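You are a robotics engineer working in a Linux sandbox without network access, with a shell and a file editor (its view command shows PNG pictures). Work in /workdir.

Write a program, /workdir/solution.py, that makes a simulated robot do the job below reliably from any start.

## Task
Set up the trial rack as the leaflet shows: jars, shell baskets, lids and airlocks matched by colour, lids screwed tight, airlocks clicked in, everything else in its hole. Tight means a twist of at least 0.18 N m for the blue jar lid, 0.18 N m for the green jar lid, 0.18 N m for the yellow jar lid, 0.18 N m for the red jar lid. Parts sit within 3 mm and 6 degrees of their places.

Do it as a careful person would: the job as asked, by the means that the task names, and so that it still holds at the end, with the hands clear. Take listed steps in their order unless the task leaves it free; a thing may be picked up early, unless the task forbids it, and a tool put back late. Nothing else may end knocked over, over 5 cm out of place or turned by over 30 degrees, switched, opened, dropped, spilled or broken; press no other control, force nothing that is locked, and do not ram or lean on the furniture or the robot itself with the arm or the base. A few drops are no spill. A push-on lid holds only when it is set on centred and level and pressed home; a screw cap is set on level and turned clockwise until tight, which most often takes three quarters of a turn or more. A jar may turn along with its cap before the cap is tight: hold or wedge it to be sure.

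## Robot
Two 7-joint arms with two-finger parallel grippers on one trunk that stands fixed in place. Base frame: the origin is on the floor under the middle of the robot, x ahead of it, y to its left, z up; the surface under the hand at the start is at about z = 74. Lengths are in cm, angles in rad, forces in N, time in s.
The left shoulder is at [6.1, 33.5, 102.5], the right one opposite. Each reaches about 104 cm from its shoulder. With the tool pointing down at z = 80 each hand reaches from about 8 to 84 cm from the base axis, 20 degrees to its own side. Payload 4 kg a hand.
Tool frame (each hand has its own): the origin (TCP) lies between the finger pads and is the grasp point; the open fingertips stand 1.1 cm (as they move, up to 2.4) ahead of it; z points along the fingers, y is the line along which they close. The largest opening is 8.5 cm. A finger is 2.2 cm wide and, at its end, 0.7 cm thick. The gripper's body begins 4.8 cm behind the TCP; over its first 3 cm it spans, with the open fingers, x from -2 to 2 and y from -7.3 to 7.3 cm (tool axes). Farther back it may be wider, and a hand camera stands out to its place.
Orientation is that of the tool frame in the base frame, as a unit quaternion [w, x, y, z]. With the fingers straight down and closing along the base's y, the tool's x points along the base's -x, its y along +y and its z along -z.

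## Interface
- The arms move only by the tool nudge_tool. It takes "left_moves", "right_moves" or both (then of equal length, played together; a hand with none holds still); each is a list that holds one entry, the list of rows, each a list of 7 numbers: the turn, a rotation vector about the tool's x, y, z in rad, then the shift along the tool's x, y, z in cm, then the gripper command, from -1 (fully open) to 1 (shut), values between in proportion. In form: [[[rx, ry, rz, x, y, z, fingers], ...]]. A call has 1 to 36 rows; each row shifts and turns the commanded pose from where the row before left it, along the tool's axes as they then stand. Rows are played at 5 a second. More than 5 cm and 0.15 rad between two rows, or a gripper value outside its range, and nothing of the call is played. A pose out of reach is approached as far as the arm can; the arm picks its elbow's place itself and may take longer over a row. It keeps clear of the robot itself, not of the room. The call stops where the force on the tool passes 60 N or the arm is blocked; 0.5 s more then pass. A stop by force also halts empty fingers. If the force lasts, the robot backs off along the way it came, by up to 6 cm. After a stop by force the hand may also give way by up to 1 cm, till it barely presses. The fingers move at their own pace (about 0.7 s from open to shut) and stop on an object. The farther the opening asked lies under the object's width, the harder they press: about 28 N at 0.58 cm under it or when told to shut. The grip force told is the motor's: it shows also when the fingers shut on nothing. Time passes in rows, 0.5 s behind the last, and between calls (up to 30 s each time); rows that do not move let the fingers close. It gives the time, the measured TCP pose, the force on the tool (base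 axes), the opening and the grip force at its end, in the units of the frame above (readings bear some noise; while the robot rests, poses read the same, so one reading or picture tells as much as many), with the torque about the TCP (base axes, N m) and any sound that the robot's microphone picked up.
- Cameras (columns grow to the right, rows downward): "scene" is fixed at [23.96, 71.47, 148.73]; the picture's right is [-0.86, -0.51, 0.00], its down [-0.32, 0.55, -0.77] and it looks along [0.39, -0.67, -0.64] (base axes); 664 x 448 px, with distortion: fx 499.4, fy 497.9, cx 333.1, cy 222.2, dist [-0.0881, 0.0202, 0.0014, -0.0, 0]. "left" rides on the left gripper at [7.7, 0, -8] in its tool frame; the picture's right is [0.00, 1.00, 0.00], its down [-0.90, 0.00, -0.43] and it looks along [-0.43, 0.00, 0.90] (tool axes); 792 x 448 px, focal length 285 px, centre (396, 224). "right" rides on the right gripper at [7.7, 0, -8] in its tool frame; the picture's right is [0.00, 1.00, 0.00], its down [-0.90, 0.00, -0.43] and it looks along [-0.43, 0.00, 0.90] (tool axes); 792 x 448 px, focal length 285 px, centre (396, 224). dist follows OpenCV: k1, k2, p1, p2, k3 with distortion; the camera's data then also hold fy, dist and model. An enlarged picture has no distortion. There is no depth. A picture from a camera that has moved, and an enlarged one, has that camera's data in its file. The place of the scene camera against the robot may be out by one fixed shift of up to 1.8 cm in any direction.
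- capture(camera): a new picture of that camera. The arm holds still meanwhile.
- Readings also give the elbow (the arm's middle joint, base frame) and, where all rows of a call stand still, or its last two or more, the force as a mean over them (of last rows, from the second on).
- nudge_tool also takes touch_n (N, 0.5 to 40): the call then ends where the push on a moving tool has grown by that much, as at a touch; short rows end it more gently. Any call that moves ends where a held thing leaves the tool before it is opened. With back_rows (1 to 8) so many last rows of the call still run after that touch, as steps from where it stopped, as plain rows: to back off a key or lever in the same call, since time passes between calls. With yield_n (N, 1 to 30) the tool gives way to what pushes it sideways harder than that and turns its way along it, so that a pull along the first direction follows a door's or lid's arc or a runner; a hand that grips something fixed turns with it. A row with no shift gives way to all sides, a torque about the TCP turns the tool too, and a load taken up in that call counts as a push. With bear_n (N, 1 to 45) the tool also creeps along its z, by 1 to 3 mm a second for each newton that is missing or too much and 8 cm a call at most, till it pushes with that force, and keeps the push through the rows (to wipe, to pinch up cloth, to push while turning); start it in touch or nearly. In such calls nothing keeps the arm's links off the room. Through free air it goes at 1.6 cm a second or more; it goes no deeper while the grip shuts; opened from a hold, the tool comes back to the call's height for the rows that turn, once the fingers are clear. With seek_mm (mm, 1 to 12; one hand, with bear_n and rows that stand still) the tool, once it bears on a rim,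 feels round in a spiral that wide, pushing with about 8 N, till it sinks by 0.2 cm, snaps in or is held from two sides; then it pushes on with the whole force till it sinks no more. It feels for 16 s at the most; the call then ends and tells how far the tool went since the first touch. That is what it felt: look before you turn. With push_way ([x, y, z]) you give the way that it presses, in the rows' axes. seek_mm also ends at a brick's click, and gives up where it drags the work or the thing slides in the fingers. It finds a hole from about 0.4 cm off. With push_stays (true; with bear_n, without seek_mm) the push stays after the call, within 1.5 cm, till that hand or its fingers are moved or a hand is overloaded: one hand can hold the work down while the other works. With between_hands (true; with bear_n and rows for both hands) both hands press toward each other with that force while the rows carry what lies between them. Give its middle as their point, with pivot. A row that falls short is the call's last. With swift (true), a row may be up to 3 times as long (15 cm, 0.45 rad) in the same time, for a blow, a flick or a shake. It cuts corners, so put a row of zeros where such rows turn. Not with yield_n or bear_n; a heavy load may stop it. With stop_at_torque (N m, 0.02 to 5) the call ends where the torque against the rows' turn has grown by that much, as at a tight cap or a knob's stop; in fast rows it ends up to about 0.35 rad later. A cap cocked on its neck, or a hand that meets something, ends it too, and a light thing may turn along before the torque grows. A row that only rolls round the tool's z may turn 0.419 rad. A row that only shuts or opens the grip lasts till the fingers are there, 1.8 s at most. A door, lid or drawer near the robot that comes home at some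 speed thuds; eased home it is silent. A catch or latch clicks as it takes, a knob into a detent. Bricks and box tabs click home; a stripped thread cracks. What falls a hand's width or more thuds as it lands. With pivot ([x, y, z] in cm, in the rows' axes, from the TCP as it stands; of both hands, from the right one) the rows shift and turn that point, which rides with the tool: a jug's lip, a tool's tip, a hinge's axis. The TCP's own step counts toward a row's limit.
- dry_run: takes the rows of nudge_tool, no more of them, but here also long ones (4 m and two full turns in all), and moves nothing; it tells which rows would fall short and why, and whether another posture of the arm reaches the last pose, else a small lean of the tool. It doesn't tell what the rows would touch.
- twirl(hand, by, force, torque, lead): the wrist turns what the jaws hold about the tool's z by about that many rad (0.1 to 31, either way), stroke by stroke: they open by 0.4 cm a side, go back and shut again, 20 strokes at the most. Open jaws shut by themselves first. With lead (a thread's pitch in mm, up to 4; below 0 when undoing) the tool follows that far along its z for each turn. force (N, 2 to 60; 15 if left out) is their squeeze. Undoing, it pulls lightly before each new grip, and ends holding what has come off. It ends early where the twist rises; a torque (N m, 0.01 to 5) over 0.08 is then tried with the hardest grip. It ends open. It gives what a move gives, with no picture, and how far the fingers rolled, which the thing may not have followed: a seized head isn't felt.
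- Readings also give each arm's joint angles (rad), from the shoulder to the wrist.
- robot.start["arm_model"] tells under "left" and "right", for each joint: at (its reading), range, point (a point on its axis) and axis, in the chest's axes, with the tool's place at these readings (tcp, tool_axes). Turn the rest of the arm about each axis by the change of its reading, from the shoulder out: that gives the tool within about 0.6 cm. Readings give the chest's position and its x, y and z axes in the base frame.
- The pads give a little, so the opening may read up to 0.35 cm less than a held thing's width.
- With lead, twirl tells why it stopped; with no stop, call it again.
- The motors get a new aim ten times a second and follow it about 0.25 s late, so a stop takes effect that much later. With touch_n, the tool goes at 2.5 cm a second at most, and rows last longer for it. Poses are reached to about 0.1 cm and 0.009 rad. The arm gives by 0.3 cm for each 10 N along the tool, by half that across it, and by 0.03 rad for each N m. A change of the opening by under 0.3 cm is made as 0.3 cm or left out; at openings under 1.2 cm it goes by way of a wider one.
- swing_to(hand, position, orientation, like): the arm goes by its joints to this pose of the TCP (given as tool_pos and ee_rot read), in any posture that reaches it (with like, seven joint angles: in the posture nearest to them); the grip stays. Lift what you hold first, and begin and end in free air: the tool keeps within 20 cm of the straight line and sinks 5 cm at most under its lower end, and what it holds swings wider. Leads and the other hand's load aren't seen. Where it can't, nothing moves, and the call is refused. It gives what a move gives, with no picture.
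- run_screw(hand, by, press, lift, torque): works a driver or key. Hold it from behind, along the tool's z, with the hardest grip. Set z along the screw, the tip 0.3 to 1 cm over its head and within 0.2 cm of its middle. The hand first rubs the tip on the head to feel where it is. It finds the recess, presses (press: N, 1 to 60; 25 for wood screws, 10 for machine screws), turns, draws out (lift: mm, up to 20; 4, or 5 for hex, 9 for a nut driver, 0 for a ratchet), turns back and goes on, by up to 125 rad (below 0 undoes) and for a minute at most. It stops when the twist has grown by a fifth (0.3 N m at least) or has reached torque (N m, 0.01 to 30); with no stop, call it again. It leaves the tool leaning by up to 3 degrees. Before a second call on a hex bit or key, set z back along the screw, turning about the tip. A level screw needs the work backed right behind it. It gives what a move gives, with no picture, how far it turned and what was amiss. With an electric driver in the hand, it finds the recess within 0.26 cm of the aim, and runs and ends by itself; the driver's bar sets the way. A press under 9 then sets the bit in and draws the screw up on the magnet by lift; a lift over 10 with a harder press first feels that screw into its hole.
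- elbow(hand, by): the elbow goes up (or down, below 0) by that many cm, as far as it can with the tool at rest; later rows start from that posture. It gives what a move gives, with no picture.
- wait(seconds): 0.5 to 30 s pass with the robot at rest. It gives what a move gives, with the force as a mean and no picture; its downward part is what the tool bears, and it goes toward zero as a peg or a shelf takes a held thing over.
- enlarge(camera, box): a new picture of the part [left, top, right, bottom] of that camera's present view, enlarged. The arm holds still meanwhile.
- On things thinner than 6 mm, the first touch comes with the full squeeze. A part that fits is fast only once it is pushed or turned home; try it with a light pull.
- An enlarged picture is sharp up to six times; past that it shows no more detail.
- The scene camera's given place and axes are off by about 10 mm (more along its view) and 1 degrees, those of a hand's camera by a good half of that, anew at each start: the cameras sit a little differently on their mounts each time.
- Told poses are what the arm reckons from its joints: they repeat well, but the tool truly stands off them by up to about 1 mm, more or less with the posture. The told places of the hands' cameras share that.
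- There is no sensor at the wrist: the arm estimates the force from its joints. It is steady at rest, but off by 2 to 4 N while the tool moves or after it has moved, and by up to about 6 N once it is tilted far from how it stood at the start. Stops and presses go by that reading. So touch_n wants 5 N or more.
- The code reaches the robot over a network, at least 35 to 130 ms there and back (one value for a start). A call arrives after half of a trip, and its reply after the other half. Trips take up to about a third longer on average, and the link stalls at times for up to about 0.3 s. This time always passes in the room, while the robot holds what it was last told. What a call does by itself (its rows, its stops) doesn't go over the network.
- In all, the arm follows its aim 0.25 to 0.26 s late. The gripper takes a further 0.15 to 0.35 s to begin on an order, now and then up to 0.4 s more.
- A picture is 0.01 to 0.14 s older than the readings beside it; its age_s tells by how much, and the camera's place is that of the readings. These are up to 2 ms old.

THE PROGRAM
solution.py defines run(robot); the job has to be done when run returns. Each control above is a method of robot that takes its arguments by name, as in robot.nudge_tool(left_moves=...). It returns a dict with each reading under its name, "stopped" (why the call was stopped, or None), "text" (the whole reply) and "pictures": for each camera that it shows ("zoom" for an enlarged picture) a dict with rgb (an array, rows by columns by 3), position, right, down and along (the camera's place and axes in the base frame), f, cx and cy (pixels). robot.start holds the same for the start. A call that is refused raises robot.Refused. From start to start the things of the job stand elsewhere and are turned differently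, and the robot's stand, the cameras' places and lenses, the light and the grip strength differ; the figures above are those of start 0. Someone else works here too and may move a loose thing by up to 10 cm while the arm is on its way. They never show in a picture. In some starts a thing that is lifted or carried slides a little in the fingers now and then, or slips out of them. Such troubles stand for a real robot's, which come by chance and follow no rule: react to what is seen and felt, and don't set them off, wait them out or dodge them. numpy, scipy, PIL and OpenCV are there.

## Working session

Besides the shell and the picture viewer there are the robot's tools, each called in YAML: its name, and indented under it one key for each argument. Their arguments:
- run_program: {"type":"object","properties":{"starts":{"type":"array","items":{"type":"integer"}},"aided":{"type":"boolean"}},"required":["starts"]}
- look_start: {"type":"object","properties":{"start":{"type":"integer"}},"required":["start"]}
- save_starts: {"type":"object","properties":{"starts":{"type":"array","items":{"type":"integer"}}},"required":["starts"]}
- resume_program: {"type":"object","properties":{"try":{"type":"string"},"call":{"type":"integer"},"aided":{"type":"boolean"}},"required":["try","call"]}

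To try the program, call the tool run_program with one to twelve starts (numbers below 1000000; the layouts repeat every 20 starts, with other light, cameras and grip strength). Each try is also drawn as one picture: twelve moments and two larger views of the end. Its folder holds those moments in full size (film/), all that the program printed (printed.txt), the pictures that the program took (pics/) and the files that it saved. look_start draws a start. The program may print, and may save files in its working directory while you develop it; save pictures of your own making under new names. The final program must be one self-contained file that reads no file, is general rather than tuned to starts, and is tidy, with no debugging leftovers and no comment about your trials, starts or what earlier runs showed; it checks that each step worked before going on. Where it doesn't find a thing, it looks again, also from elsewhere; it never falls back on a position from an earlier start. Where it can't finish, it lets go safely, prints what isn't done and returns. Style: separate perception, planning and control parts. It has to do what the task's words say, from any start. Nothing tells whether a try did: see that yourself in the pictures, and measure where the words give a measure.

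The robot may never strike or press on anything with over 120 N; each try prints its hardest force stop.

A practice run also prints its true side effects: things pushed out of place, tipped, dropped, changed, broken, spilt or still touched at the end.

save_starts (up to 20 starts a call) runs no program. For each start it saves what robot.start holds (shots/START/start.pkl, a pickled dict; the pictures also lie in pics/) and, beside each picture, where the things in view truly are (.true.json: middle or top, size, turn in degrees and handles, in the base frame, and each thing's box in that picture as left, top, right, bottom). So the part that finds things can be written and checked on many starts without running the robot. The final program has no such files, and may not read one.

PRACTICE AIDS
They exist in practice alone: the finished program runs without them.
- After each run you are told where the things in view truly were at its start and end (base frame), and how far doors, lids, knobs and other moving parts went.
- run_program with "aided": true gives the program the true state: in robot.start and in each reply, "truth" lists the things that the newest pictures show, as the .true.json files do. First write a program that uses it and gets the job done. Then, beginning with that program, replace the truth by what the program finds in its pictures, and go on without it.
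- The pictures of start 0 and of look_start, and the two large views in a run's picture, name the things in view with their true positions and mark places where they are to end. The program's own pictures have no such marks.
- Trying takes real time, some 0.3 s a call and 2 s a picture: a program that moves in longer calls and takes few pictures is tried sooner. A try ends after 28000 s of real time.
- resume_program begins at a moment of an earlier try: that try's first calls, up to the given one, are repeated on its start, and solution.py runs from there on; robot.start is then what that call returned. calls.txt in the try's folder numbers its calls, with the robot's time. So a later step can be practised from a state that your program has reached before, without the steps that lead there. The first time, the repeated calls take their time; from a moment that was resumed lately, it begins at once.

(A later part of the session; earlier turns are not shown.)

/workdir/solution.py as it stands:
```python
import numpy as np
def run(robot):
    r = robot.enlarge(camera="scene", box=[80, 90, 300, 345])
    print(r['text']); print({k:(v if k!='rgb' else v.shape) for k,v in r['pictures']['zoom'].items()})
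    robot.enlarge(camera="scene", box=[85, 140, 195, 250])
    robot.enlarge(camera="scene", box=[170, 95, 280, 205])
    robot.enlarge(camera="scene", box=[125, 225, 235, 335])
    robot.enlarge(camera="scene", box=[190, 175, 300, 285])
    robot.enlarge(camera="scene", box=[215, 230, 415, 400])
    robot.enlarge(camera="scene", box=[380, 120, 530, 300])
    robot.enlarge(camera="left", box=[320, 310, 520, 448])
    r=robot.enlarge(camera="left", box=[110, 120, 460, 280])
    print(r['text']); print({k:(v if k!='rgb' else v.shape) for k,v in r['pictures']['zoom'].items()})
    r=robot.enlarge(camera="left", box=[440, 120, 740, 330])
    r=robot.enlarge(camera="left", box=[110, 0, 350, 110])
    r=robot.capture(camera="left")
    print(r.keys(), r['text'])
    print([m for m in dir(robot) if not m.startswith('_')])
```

View /tmp/a.png

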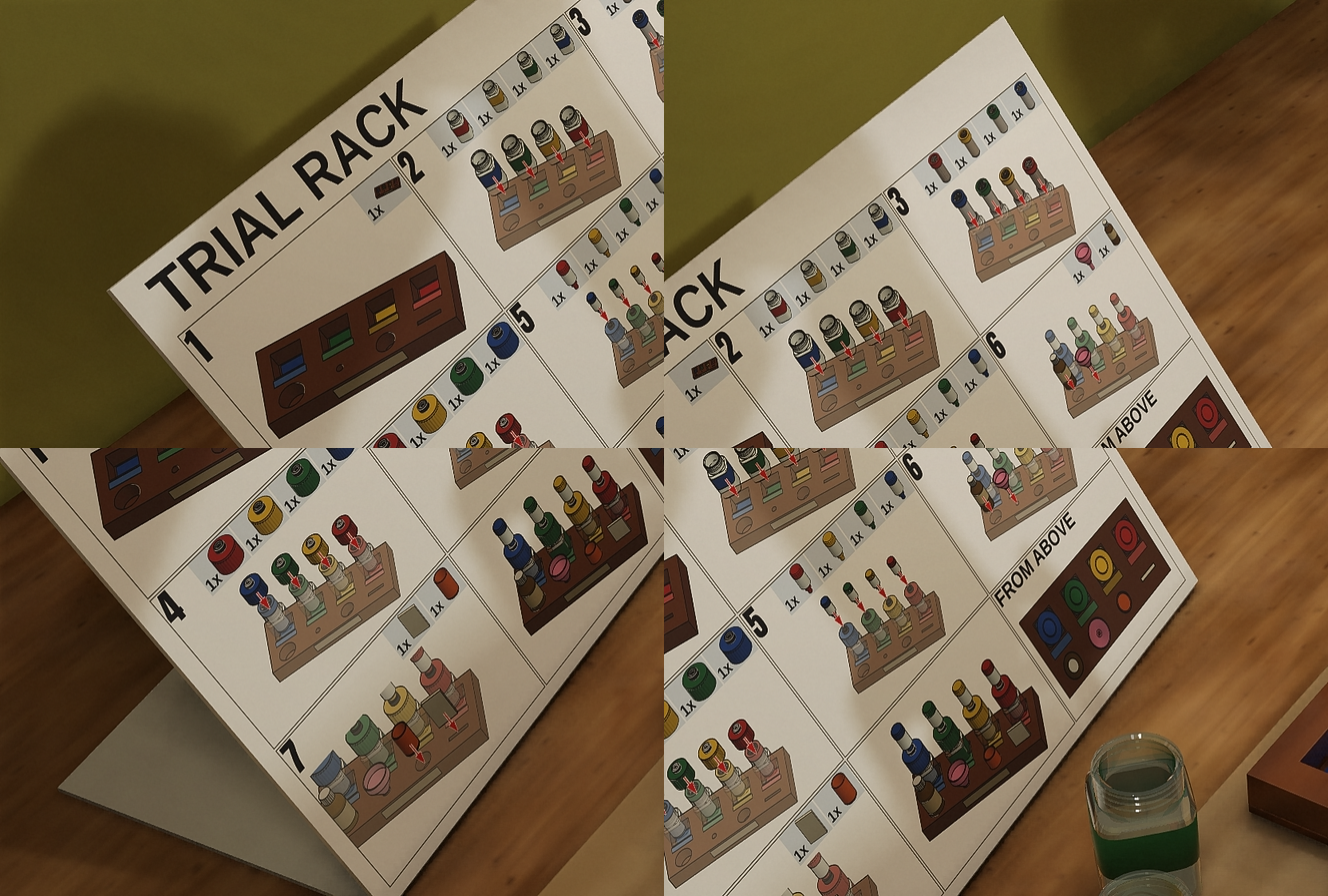

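View /tmp/b.png

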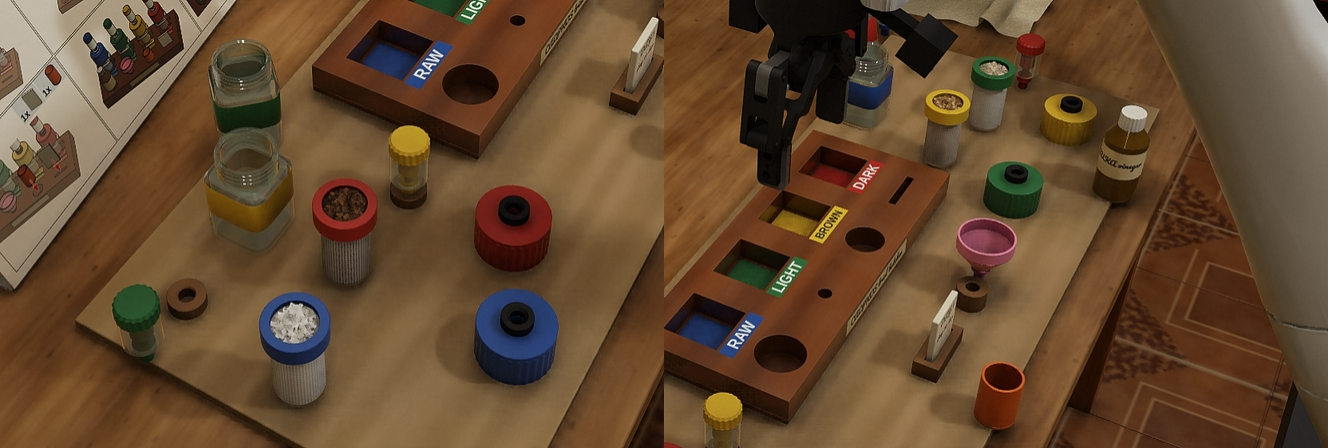

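View /tmp/c.png

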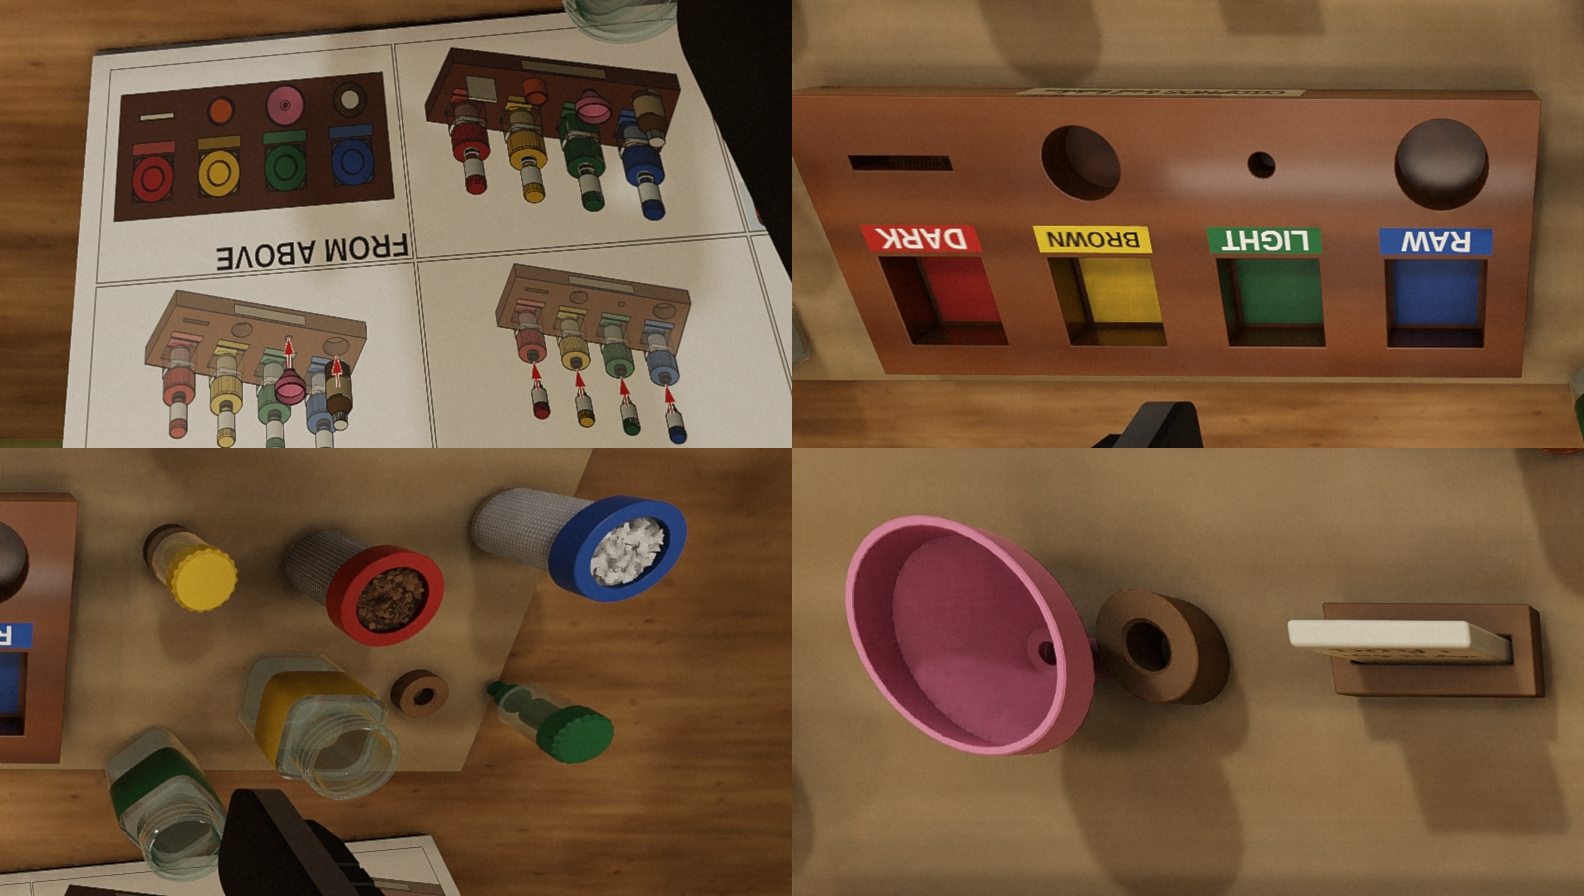

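```bash
cd /workdir && python3 - <<'EOF'
import json,glob
D=[]
for s in range(20):
    d={}
    for c in ['scene','left','right']:
        for t in json.load(open(f'/workdir/shots/{s}/pics/000_{c}.true.json'))['things']:
            d[t['name']]=t
    D.append(d)
names=sorted(set(n for d in D for n in d))
for n in names:
    print(n)
    print('  '+' '.join(f"{s}:({d[n]['centre'][0]:.0f},{d[n]['centre'][1]:.0f},{d[n]['centre'][2]:.1f}{',T%d'%d[n]['tilt'] if d[n]['tilt'] else ''})" for s,d in enumerate(D) if n in d))
import pickle
for s in range(20):
    st=pickle.load(open(f'shots/{s}/start.pkl','rb'))
    print(s,st['left_tool_pos'],st['right_tool_pos'],st['chest position'],st['chest axes'][0],st['pictures']['scene']['position'],st['pictures']['left']['f'],st['pictures']['right']['f'], 'dist' in st['pictures']['left'])
EOF
```

```text
batch marker
  0:(44,-1,77.9) 1:(44,4,77.9) 2:(44,-1,77.9) 3:(44,4,77.9) 4:(39,9,77.9) 5:(39,-1,77.9) 6:(44,-1,77.9) 7:(54,-6,77.9) 8:(39,14,77.9) 9:(34,4,77.9) 10:(44,9,77.9) 11:(49,-1,77.9) 12:(39,14,77.9) 13:(39,9,77.9) 14:(44,4,77.9) 15:(39,-1,77.9) 16:(34,-6,77.9) 17:(44,9,77.9) 18:(54,-1,77.9) 19:(44,-1,77.9)
blue airlock
  0:(70,-50,77.1) 1:(63,-39,78.0) 2:(67,-47,78.0) 3:(76,-43,75.4,T88) 4:(63,-34,78.0) 5:(57,-47,78.0) 6:(60,-42,78.0) 7:(73,-49,78.0) 8:(58,-32,78.0) 9:(56,-43,78.0) 10:(67,-36,78.0) 11:(66,-50,77.1) 12:(72,-27,75.4,T88) 13:(56,-32,78.0) 14:(68,-52,75.4,T88) 15:(60,-47,78.0) 16:(55,-52,78.0) 17:(65,-35,78.0) 18:(80,-44,77.1) 19:(70,-50,77.1)
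blue jar lid
  0:(42,26,76.8) 1:(44,29,76.8) 2:(36,27,76.5,T15) 3:(45,27,76.8) 4:(33,38,76.8) 5:(38,26,76.8) 6:(42,28,76.8) 7:(50,24,76.8) 8:(37,42,76.8) 9:(32,34,76.8) 10:(42,43,76.8) 11:(47,32,76.8) 12:(43,41,76.8) 13:(41,38,76.8) 14:(40,33,76.8) 15:(38,30,76.8) 16:(30,27,76.8) 17:(44,40,76.8) 18:(46,27,76.5,T15) 19:(41,32,76.8)
blue shell basket
  0:(53,36,78.5) 1:(57,44,78.5) 2:(53,43,76.0,T85) 3:(53,43,78.5) 4:(51,46,78.5) 5:(43,34,78.5) 6:(57,44,76.0,T85) 7:(63,32,78.5) 8:(46,52,78.5) 9:(42,40,78.5) 10:(51,46,78.5) 11:(57,34,78.5) 12:(53,51,78.5) 13:(48,46,78.5) 14:(50,39,78.5) 15:(46,33,78.5) 16:(38,33,78.5) 17:(50,48,78.5) 18:(60,37,78.5) 19:(57,43,76.0,T85)
blue trial jar
  0:(65,-31,78.9) 1:(65,-23,78.9) 2:(63,-28,78.9) 3:(63,-23,78.9) 4:(63,-18,78.9) 5:(60,-28,78.9) 6:(63,-28,78.9) 7:(74,-32,78.9) 8:(58,-13,78.9) 9:(57,-24,78.9) 10:(63,-18,78.9) 11:(71,-28,78.9) 12:(58,-13,78.9) 13:(63,-19,78.9) 14:(63,-22,78.9) 15:(58,-28,78.9) 16:(66,-33,76.5,T90) 17:(63,-18,78.9) 18:(72,-32,78.9) 19:(63,-28,78.9)
dosing cup
  0:(37,3,77.2) 1:(38,10,77.2) 2:(46,7,77.2) 3:(48,-1,77.2) 4:(40,15,77.2) 5:(34,8,77.2) 6:(40,-2,77.2) 7:(47,7,77.2) 8:(30,24,76.3) 9:(38,16,77.2) 10:(47,22,77.2) 11:(45,0,77.2) 12:(34,21,77.2) 13:(69,21,75.7,T90) 14:(38,4,77.2) 15:(35,-10,77.2) 16:(31,8,77.2) 17:(37,11,77.2) 18:(48,10,77.2) 19:(39,8,77.2)
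green airlock
  0:(63,39,78.0) 1:(63,39,78.0) 2:(61,38,78.0) 3:(70,39,77.1) 4:(59,46,78.0) 5:(62,31,78.0) 6:(67,38,78.0) 7:(80,33,77.1) 8:(68,45,75.4,T88) 9:(54,38,78.0) 10:(63,47,78.0) 11:(72,38,78.0) 12:(63,53,78.0) 13:(71,49,75.4,T88) 14:(68,43,78.0) 15:(63,44,75.4,T88) 16:(54,33,78.0) 17:(70,49,77.1) 18:(72,37,78.0) 19:(63,34,78.0)
green jar lid
  0:(46,-25,76.8) 1:(42,-15,76.8) 2:(44,-23,76.8) 3:(38,-28,76.8) 4:(41,-14,76.8) 5:(38,-18,76.8) 6:(46,-24,76.8) 7:(52,-30,76.8) 8:(32,-10,76.8) 9:(32,-23,76.8) 10:(42,-14,76.8) 11:(44,-32,76.8) 12:(31,-19,76.5,T14) 13:(37,-19,76.8) 14:(36,-29,76.6,T16) 15:(43,-28,76.8) 16:(36,-33,76.8) 17:(36,-22,76.5,T15) 18:(52,-28,76.8) 19:(46,-28,76.8)
green shell basket
  0:(53,-36,78.5) 1:(55,-31,78.5) 2:(58,-42,78.5) 3:(55,-31,78.5) 4:(50,-26,78.5) 5:(49,-34,78.5) 6:(52,-37,78.5) 7:(64,-44,78.5) 8:(43,-21,78.5) 9:(45,-31,78.5) 10:(55,-26,78.5) 11:(62,-37,78.5) 12:(50,-21,78.5) 13:(50,-26,78.5) 14:(55,-31,78.5) 15:(48,-37,78.5) 16:(43,-43,78.5) 17:(54,-26,78.5) 18:(64,-41,78.5) 19:(59,-41,78.5)
green trial jar
  0:(68,19,78.9) 1:(66,22,78.9) 2:(63,18,78.9) 3:(63,23,78.9) 4:(58,28,78.9) 5:(58,18,78.9) 6:(63,18,78.9) 7:(73,13,78.9) 8:(56,34,78.9) 9:(50,22,78.9) 10:(65,28,78.9) 11:(68,18,78.9) 12:(63,32,78.9) 13:(58,28,78.9) 14:(63,23,78.9) 15:(62,18,78.9) 16:(55,12,78.9) 17:(66,29,78.9) 18:(73,18,78.9) 19:(65,17,78.9)
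red shell basket
  0:(55,26,78.5) 1:(56,36,78.5) 2:(55,28,78.5) 3:(55,31,78.5) 4:(43,40,78.5) 5:(50,26,78.5) 6:(53,27,78.5) 7:(65,21,78.5) 8:(48,44,78.5) 9:(41,34,78.5) 10:(55,36,78.5) 11:(60,26,78.5) 12:(50,41,78.5) 13:(50,36,78.5) 14:(50,30,78.5) 15:(50,26,78.5) 16:(39,24,78.5) 17:(55,36,78.5) 18:(65,26,78.5) 19:(49,25,78.5)
red trial jar
  0:(71,-42,78.5,T13) 1:(63,-31,78.9) 2:(68,-38,78.9) 3:(67,-33,78.9) 4:(61,-27,78.9) 5:(58,-36,78.9) 6:(63,-36,78.9) 7:(72,-42,78.9) 8:(58,-21,78.9) 9:(59,-33,78.9) 10:(63,-26,78.9) 11:(72,-36,78.9) 12:(58,-21,78.9) 13:(58,-26,78.9) 14:(66,-33,78.9) 15:(66,-37,78.6,T18) 16:(54,-41,78.9) 17:(63,-27,78.9) 18:(81,-35,78.5,T14) 19:(66,-34,78.9)
small pink funnel
  0:(44,-12,77.8) 1:(39,2,77.8) 2:(38,-11,77.8) 3:(37,9,77.8) 4:(33,6,77.8) 5:(36,-8,77.8) 6:(44,-9,77.8) 7:(49,-1,77.8) 8:(34,15,77.8) 9:(32,-8,77.8) 10:(36,9,76.9) 11:(44,-9,77.8) 12:(31,9,76.9) 13:(34,6,77.8) 14:(37,-4,77.8) 15:(31,-0,76.9) 16:(32,-15,77.8) 17:(39,2,77.8) 18:(46,1,76.9) 19:(44,-12,77.8)
small vinegar bottle
  0:(37,-32,79.6) 1:(52,-42,79.6) 2:(37,-40,79.6) 3:(40,-9,79.6) 4:(32,-22,79.6) 5:(37,-46,79.6) 6:(37,-23,79.6) 7:(57,-50,79.6) 8:(34,-1,79.6) 9:(39,-40,79.6) 10:(47,-38,79.6) 11:(52,-19,79.6) 12:(71,-18,76.1,T90) 13:(40,-11,79.6) 14:(40,-20,79.6) 15:(41,-14,79.6) 16:(29,-26,79.6) 17:(45,-33,79.6) 18:(57,-21,79.6) 19:(38,-26,79.6)
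yellow shell basket
  0:(54,-28,78.5) 1:(54,-23,78.5) 2:(54,-28,78.5) 3:(53,-22,78.5) 4:(50,-18,78.5) 5:(50,-28,78.5) 6:(54,-28,78.5) 7:(64,-33,78.5) 8:(46,-12,78.5) 9:(46,-23,78.5) 10:(54,-18,78.5) 11:(54,-28,78.5) 12:(50,-13,78.5) 13:(50,-18,78.5) 14:(50,-24,78.5) 15:(50,-28,78.5) 16:(44,-33,78.5) 17:(48,-12,78.5) 18:(64,-30,78.5) 19:(53,-31,78.5)
yellow trial jar
  0:(63,26,78.9) 1:(73,32,78.2,T53) 2:(65,28,78.9) 3:(66,30,78.9) 4:(58,36,78.9) 5:(59,25,78.9) 6:(64,27,78.9) 7:(75,23,78.9) 8:(58,41,78.9) 9:(53,31,78.9) 10:(68,40,78.9) 11:(71,27,78.9) 12:(60,43,78.9) 13:(58,36,78.9) 14:(63,31,78.9) 15:(58,26,78.9) 16:(53,21,78.9) 17:(63,36,78.9) 18:(73,26,78.9) 19:(67,25,78.9)
0 [53.72, 8.12, 99.86] [43.31, -32.87, 107.67] [0.01, 0.0, 102.48] [1.0, 0.0004, 0.0] [ 23.96  71.47 148.73] 285.4 285.4 False
1 [52.26, 14.98, 99.81] [50.35, -20.42, 103.61] [-0.01, 0.01, 102.46] [1.0, 0.0004, 0.0] [ 31.4  -67.44 159.42] 285.4 285.4 False
2 [53.92, 6.99, 109.79] [51.1, -39.52, 103.31] [-0.01, -0.01, 102.46] [1.0, 0.0004, 0.0] [ 29.07  80.82 143.62] 285.4 285.4 False
3 [48.34, 24.8, 104.72] [42.78, -16.91, 106.13] [-0.01, 0.02, 102.5] [1.0, 0.0, 0.0] [ 34.73 -80.21 150.58] 285.4 285.4 False
4 [40.36, 22.05, 110.25] [49.77, -21.77, 100.62] [-0.01, 0.0, 102.48] [1.0, 0.0004, 0.0] [ 23.2   81.63 141.32] 285.4 285.4 False
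5 [52.99, 11.8, 100.36] [49.28, -43.23, 103.56] [-0.01, -0.01, 102.49] [1.0, 0.0004, 0.0] [ 25.56 136.46 181.41] 285.4 285.4 False
6 [53.1, 11.89, 102.55] [52.18, -24.21, 102.11] [0.0, -0.01, 102.48] [1.0, 0.0, 0.0] [-25.78  92.65 217.67] 285.4 285.4 False
7 [37.42, 3.97, 102.65] [56.45, -34.18, 99.61] [-0.01, 0.0, 102.48] [1.0, 0.0004, 0.0] [ 39.48  68.69 147.08] 285.4 285.4 False
8 [46.36, 28.4, 108.01] [44.1, -12.95, 105.26] [-0.0, -0.01, 102.48] [1.0, 0.0004, 0.0] [ 28.94  81.21 146.45] 285.4 285.4 False
9 [43.21, 15.76, 107.09] [47.89, -25.88, 104.84] [0.0, -0.0, 102.48] [1.0, 0.0004, 0.0] [ 32.66  77.81 140.37] 285.4 285.4 False
10 [40.86, 21.27, 109.82] [43.08, -16.12, 108.45] [-0.0, -0.01, 102.47] [1.0, 0.0, 0.0] [ 47.56  82.   156.32] 285.4 285.4 False
11 [44.15, 12.84, 107.2] [46.51, -28.05, 104.17] [-0.02, 0.02, 102.48] [1.0, 0.0004, 0.0] [ 27.41  76.02 126.58] 285.4 285.4 False
12 [46.59, 27.97, 104.34] [44.47, -11.73, 108.69] [-0.01, 0.01, 102.46] [1.0, 0.0, 0.0] [ 12.16  81.94 146.11] 285.4 285.4 False
13 [49.24, 22.96, 103.37] [42.45, -17.79, 107.29] [-0.0, -0.01, 102.48] [1.0, 0.0004, 0.0] [ 42.04 -80.51 146.43] 285.4 285.4 False
14 [42.83, 16.74, 106.68] [43.42, -15.1, 109.74] [0.01, -0.0, 102.49] [1.0, 0.0, 0.0] [ 10.6  -72.09 155.4 ] 285.4 285.4 False
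15 [44.88, 9.68, 105.61] [50.67, -35.86, 102.65] [-0.01, 0.03, 102.47] [1.0, 0.0004, 0.0] [ 12.43 143.45 176.52] 285.4 285.4 False
16 [37.49, 3.16, 102.31] [46.34, -28.37, 102.24] [-0.01, 0.0, 102.48] [1.0, 0.0004, 0.0] [ -0.68 131.17 183.66] 285.4 285.4 False
17 [50.98, 18.73, 102.61] [42.59, -17.29, 108.64] [-0.01, -0.0, 102.49] [1.0, 0.0004, 0.0] [ 23.08  83.45 143.67] 285.4 285.4 False
18 [43.46, 15.01, 109.04] [46.6, -28.0, 105.02] [0.01, -0.0, 102.47] [1.0, 0.0004, 0.0] [ 37.1   70.66 151.29] 285.4 285.4 False
19 [43.82, 13.92, 109.7] [47.52, -35.09, 102.98] [0.02, -0.01, 102.48] [1.0, 0.0004, 0.0] [ -3.69 110.55 146.54] 285.4 285.4 False
```

```bash
cd /workdir && mkdir -p tools && python3 - <<'EOF'
import cv2,numpy as np,pickle
for k in range(4):
    rows=[]
    for s in range(5*k,5*k+5):
        st=pickle.load(open(f'shots/{s}/start.pkl','rb'))
        r=[st['pictures'][c]['rgb'][:380,:,::-1].copy() for c in ('right','left')]
        im=np.hstack(r); cv2.putText(im,str(s),(5,30),0,1,(255,255,255),2)
        rows.append(im)
    cv2.imwrite(f'/tmp/l{k}.png',np.vstack(rows))
EOF
```

```text
(no output)
```

View /tmp/l0.png

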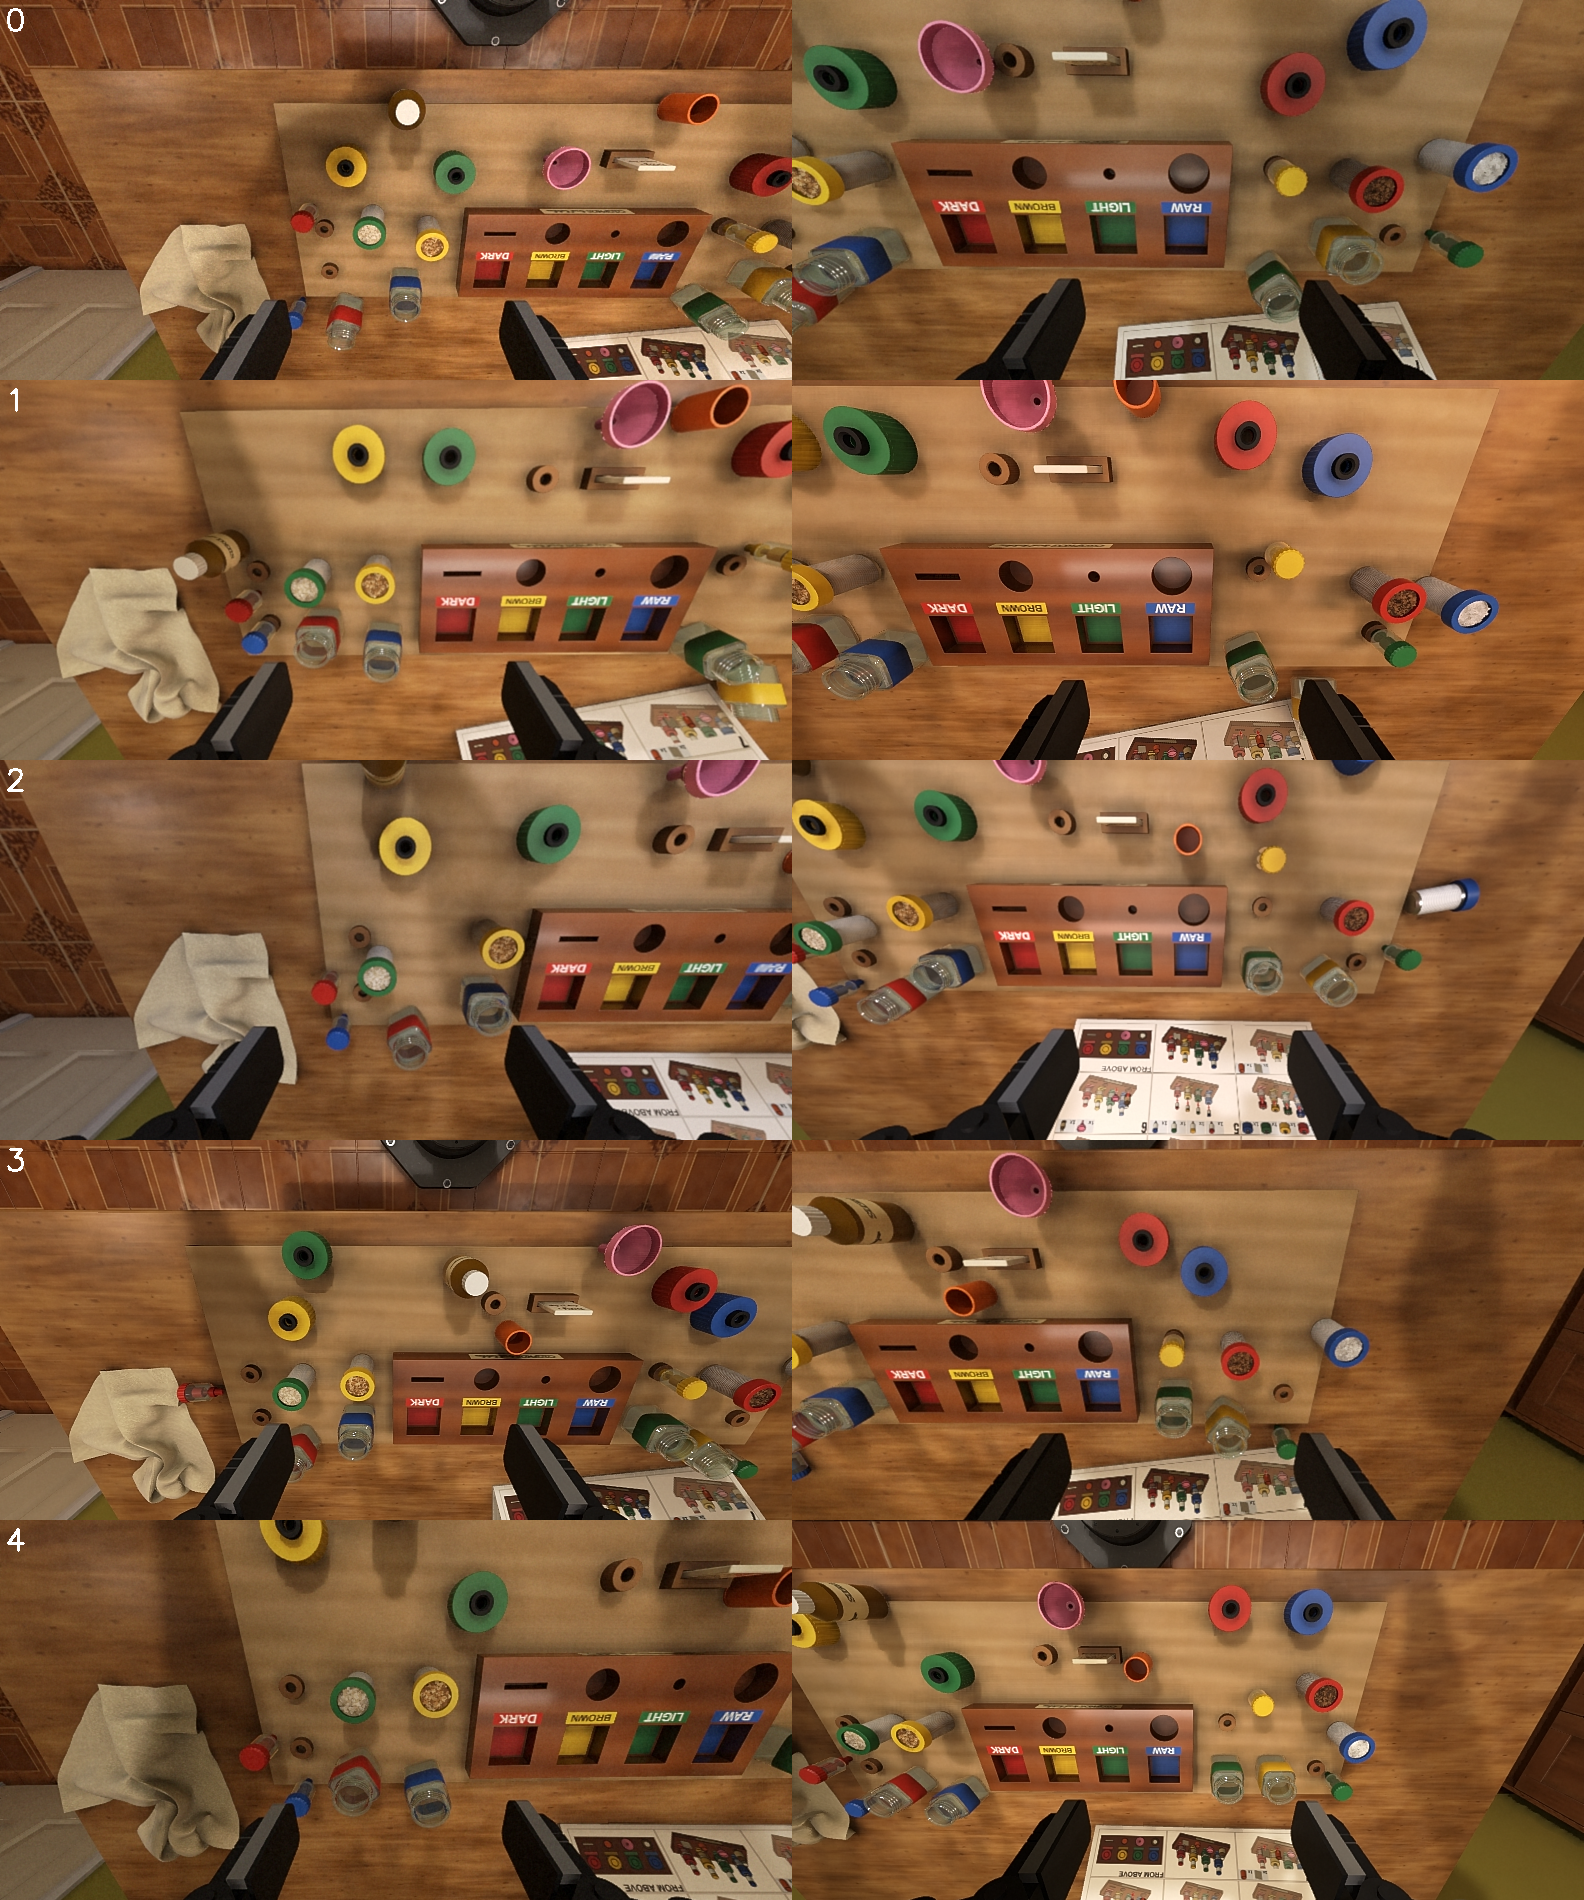

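View /tmp/l2.png

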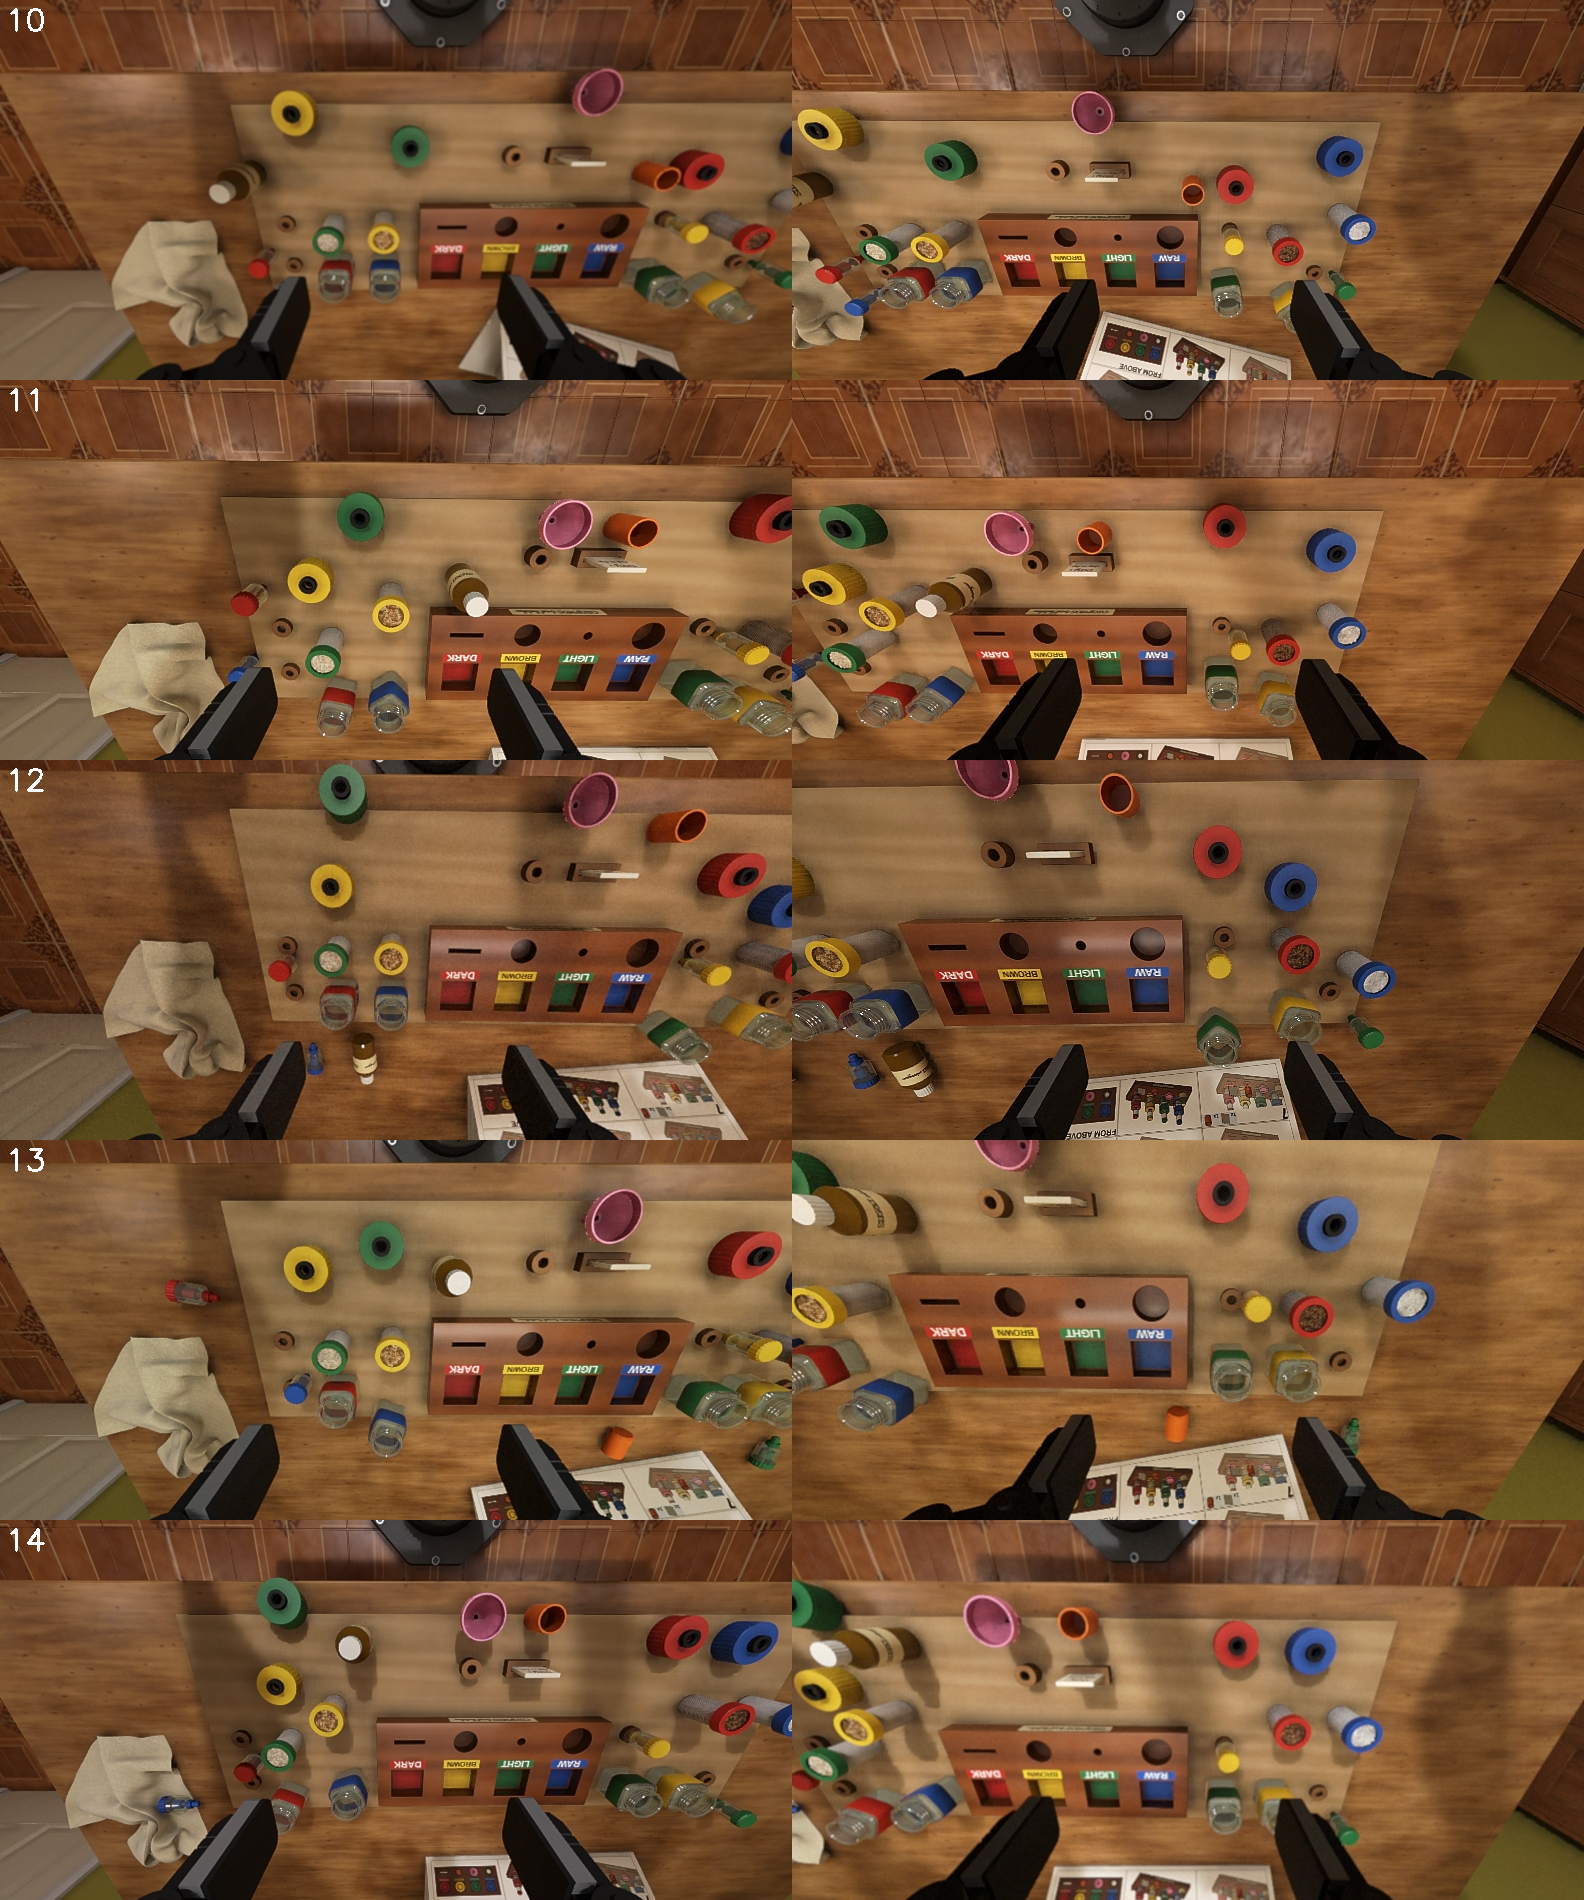

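```bash
cd /workdir && cat > tools/exp_base.py <<'EOF'
import numpy as np, pickle, time
from scipy.spatial.transform import Rotation as Rot
def qR(q): return Rot.from_quat([q[1],q[2],q[3],q[0]]).as_matrix()
DOWN=np.diag([-1.,1,-1])
def rot(ax,deg): return Rot.from_euler(ax,deg,degrees=True).as_matrix()
class H:
    def __init__(s,robot):
        s.r=robot; s.last=robot.start; s.grip={'left':-1,'right':-1}; s.log=[]
    def pose(s,h): return np.array(s.last[h+'_tool_pos'],float), qR(s.last[h+'_ee_rot'])
    def rows(s,h,p,R,g,step=4.,n=None):
        p0,R0=s.pose(h)
        if p is None: p=p0
        if R is None: R=R0
        rv=Rot.from_matrix(R0.T@R).as_rotvec(); d=np.array(p)-p0
        n=n or max(1,int(np.ceil(max(np.linalg.norm(d)/step,np.linalg.norm(rv)/0.14))))
        out=[]
        for i in range(n):
            Ri=R0@Rot.from_rotvec(rv*i/n).as_matrix()
            out.append([*(rv/n),*(Ri.T@d/n),g])
        return [[float(x) for x in r] for r in out]
    def call(s,name,**kw):
        t=time.time()
        r=getattr(s.r,name)(**kw)
        if 'left_tool_pos' in r: s.last=r
        s.log.append((name,kw,{k:v for k,v in r.items() if k!='pictures'},{c:{k:v for k,v in p.items() if k!='rgb'} for c,p in r.get('pictures',{}).items()}))
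        s.dt=time.time()-t
        return r
    def move(s,h,p=None,R=None,g=None,step=4.,n=None,pad=0,**kw):
        if g is not None: s.grip[h]=g
        rows=s.rows(h,p,R,s.grip[h],step,n)+[[0,0,0,0,0,0,s.grip[h]]]*pad
        r=s.call('nudge_tool',**{h+'_moves':[rows]},**kw)
        q,Q=s.pose(h)
        print(h,'t',r['time_s'],'pos',q,'err',None if p is None else np.round(q-p,2),'rerr',None if R is None else np.round(Rot.from_matrix(Q@R.T).as_rotvec(),3),'F',r[h+'_ft_force'],'open',r[h+'_opening'],r[h+'_grasp_force'],'stop',r['stopped'],'real %.1f'%s.dt,list(r.get('pictures',{})))
        return r
    def save(s): pickle.dump(s.log,open('log.pkl','wb'))
EOF
cat tools/exp_base.py > solution.py; cat >> solution.py <<'EOF'
def run(robot):
    h=H(robot)
    print([ (t['name'],t) for t in robot.start['truth']] if isinstance(robot.start.get('truth'),list) else robot.start.get('truth'))
    r=h.move('right',[40,-40,108],DOWN)
    print(r['text']); print(r.keys())
    for p,R in [([50,5,105],DOWN),([60,5,105],DOWN),([55,20,105],DOWN),([55,-8,100],DOWN),([55,0,100],rot('z',40)@DOWN),([55,0,100],rot('z',90)@DOWN),([58,0,100],rot('z',150)@DOWN),([55,0,100],rot('z',60)@rot('y',-20)@DOWN),([55,0,100],rot('z',-30)@DOWN),([52,0,100],rot('y',20)@DOWN),([60,0,95],rot('y',-25)@DOWN),([58,10,95],rot('x',-25)@DOWN),([58,-5,95],rot('x',25)@DOWN),([58,0,92],DOWN)]:
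        r=h.move('left',p,R)
        print('   ',r['left_joint angles'],r['left_elbow'])
        if 'left' not in r.get('pictures',{}):
            h.call('capture',camera='left'); print('cap',h.dt)
    for g in (-0.5,0,0.5,1):
        h.move('left',g=g); h.call('capture',camera='left')
    r=h.call('dry_run',left_moves=[[[0,0,0,-15,-25,0,-1]]]); print(r)
    r=h.call('dry_run',left_moves=[[[0,0,3.,0,0,0,-1]]]); print(r)
    r=h.call('dry_run',left_moves=[[[0,0,-3.,0,0,0,-1]]]); print(r)
    h.save()
EOF
```

```text
(no output)
```

run_program:
  starts: [0]
  aided: true

```text
start 0: the program ran to its end; ended at 37 s after 40 calls; force stops 0; side effects: none; picture: runs/003_start0/film.png
truly, at the start (base frame, cm): blue trial jar middle [64.9, -31.4, 78.9], turned -2.0 degrees; blue shell basket middle [52.8, 35.5, 78.5], turned -124.0 degrees; green trial jar middle [68.5, 18.7, 78.9], turned 135.0 degrees; green shell basket middle [52.7, -36.4, 78.5], turned 172.0 degrees; yellow trial jar middle [63.0, 26.0, 78.9], turned -90.0 degrees; yellow shell basket middle [54.5, -28.0, 78.5], turned -90.0 degrees; red trial jar middle [71.3, -41.6, 78.5], turned -31.0 degrees; red shell basket middle [55.0, 26.0, 78.5], turned -90.0 degrees; small vinegar bottle middle [37.4, -31.7, 79.6], turned 88.0 degrees; small pink funnel middle [44.2, -11.6, 77.8], turned -45.0 degrees; dosing cup middle [37.4, 2.9, 77.2], turned 126.0 degrees; batch marker middle [44.0, -1.0, 77.9], turned -90.0 degrees; blue jar lid middle [41.9, 26.0, 76.8], turned 57.0 degrees; blue airlock middle [70.1, -49.9, 77.1], turned 175.0 degrees; green jar lid middle [45.7, -24.9, 76.8], turned -173.0 degrees; green airlock middle [62.8, 38.8, 78.0], turned -149.0 degrees
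truly, at the end (base frame, cm): blue trial jar middle [64.9, -31.4, 78.9], turned -2.0 degrees; blue shell basket middle [52.8, 35.5, 78.5], turned -124.0 degrees; green trial jar middle [68.5, 18.7, 78.9], turned 135.0 degrees; green shell basket middle [52.7, -36.4, 78.5], turned 172.0 degrees; yellow trial jar middle [63.0, 26.0, 78.9], turned -90.0 degrees; yellow shell basket middle [54.5, -28.0, 78.5], turned -90.0 degrees; red trial jar middle [71.3, -41.6, 78.5], turned -31.0 degrees; red shell basket middle [55.0, 26.0, 78.5], turned -90.0 degrees; small vinegar bottle middle [37.4, -31.7, 79.6], turned 88.0 degrees; small pink funnel middle [44.2, -11.6, 77.8], turned -45.0 degrees; dosing cup middle [37.4, 2.9, 77.2], turned 126.0 degrees; batch marker middle [44.0, -1.0, 77.9], turned -90.0 degrees; blue jar lid middle [41.9, 26.0, 76.8], turned 57.0 degrees; blue airlock middle [70.1, -49.9, 77.1], turned 175.0 degrees; green jar lid middle [45.7, -24.9, 76.8], turned -173.0 degrees; green airlock middle [62.8, 38.8, 78.0], turned -149.0 degrees
0, 'tilt': 0, 'foot_top_z': [74.9, 78.7]}, {'name': 'green airlock', 'centre': [62.8, 38.8, 78.0], 'size': [3.0, 3.0, 6.2], 'yaw': -149.0, 'tilt': 0, 'foot_top_z': [74.9, 81.1]}], 'pictures': {}}
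{'stopped': None, 'text': 'every row is in reach', 'every row is in reach': '', 'truth': [{'name': 'blue trial jar', 'centre': [64.9, -31.4, 78.9], 'size': [5.0, 5.0, 8.0], 'yaw': -2.0, 'tilt': 0, 'foot_top_z': [74.9, 82.9]}, {'name': 'blue shell basket', 'centre': [52.8, 35.5, 78.5], 'size': [4.4, 4.4, 7.2], 'yaw': -124.0, 'tilt': 0, 'foot_top_z': [74.9, 82.1]}, {'name': 'green trial jar', 'centre': [68.5, 18.7, 78.9], 'size': [5.0, 5.0, 8.0], 'yaw': 135.0, 'tilt': 0, 'foot_top_z': [74.9, 82.9]}, {'name': 'green shell basket', 'centre': [52.7, -36.4, 78.5], 'size': [4.4, 4.4, 7.2], 'yaw': 172.0, 'tilt': 0, 'foot_top_z': [74.9, 82.1]}, {'name': 'yellow trial jar', 'centre': [63.0, 26.0, 78.9], 'size': [5.0, 5.0, 8.0], 'yaw': -90.0, 'tilt': 0, 'foot_top_z': [74.9, 82.9]}, {'name': 'yellow shell basket', 'centre': [54.5, -28.0, 78.5], 'size': [4.4, 4.4, 7.2], 'yaw': -90.0, 'tilt': 0, 'foot_top_z': [74.9, 82.1]}, {'name': 'red trial jar', 'centre': [71.3, -41.6, 78.5], 'size': [5.0, 5.0, 8.0], 'yaw': -31.0, 'tilt': 13, 'foot_top_z': [73.8, 83.1]}, {'name': 'red shell basket', 'centre': [55.0, 26.0, 78.5], 'size': [4.4, 4.4, 7.2], 'yaw': -90.0, 'tilt': 0, 'foot_top_z': [74.9, 82.1]}, {'name': 'small vinegar bottle', 'centre': [37.4, -31.7, 79.6], 'size': [4.2, 4.2, 9.5], 'yaw': 88.0, 'tilt': 0, 'foot_top_z': [74.9, 84.4]}, {'name': 'small pink funnel', 'centre': [44.2, -11.6, 77.8], 'size': [5.2, 5.2, 5.8], 'yaw': -45.0, 'tilt': 0, 'foot_top_z': [74.9, 80.7]}, {'name': 'dosing cup', 'centre': [37.4, 2.9, 77.2], 'size': [3.4, 3.4, 4.6], 'yaw': 126.0, 'tilt': 0, 'foot_top_z': [74.9, 79.5]}, {'name': 'batch marker', 'centre': [44.0, -1.0, 77.9], 'size': [4.5, 0.6, 6.0], 'yaw': -90.0, 'tilt': 0, 'foot_top_z': [74.9, 80.9]}, {'name': 'blue jar lid', 'centre': [41.9, 26.0, 76.8],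 'size': [5.4, 5.4, 3.8], 'yaw': 57.0, 'tilt': 0, 'foot_top_z': [74.9, 78.7]}, {'name': 'blue airlock', 'centre': [70.1, -49.9, 77.1], 'size': [3.0, 3.0, 6.2], 'yaw': 175.0, 'tilt': 0, 'foot_top_z': [74.0, 80.2]}, {'name': 'green jar lid', 'centre': [45.7, -24.9, 76.8], 'size': [5.4, 5.4, 3.8], 'yaw': -173.0, 'tilt': 0, 'foot_top_z': [74.9, 78.7]}, {'name': 'green airlock', 'centre': [62.8, 38.8, 78.0], 'size': [3.0, 3.0, 6.2], 'yaw': -149.0, 'tilt': 0, 'foot_top_z': [74.9, 81.1]}], 'pictures': {}}
```

```bash
cd /workdir; ls runs; ls runs/*/ | tail -20
```

```text
002_start0
003_start0
runs/002_start0/:
calls.txt
film
film.png
pics
printed.txt
solution.py

runs/003_start0/:
calls.txt
film
film.png
log.pkl
pics
printed.txt
solution.py
```

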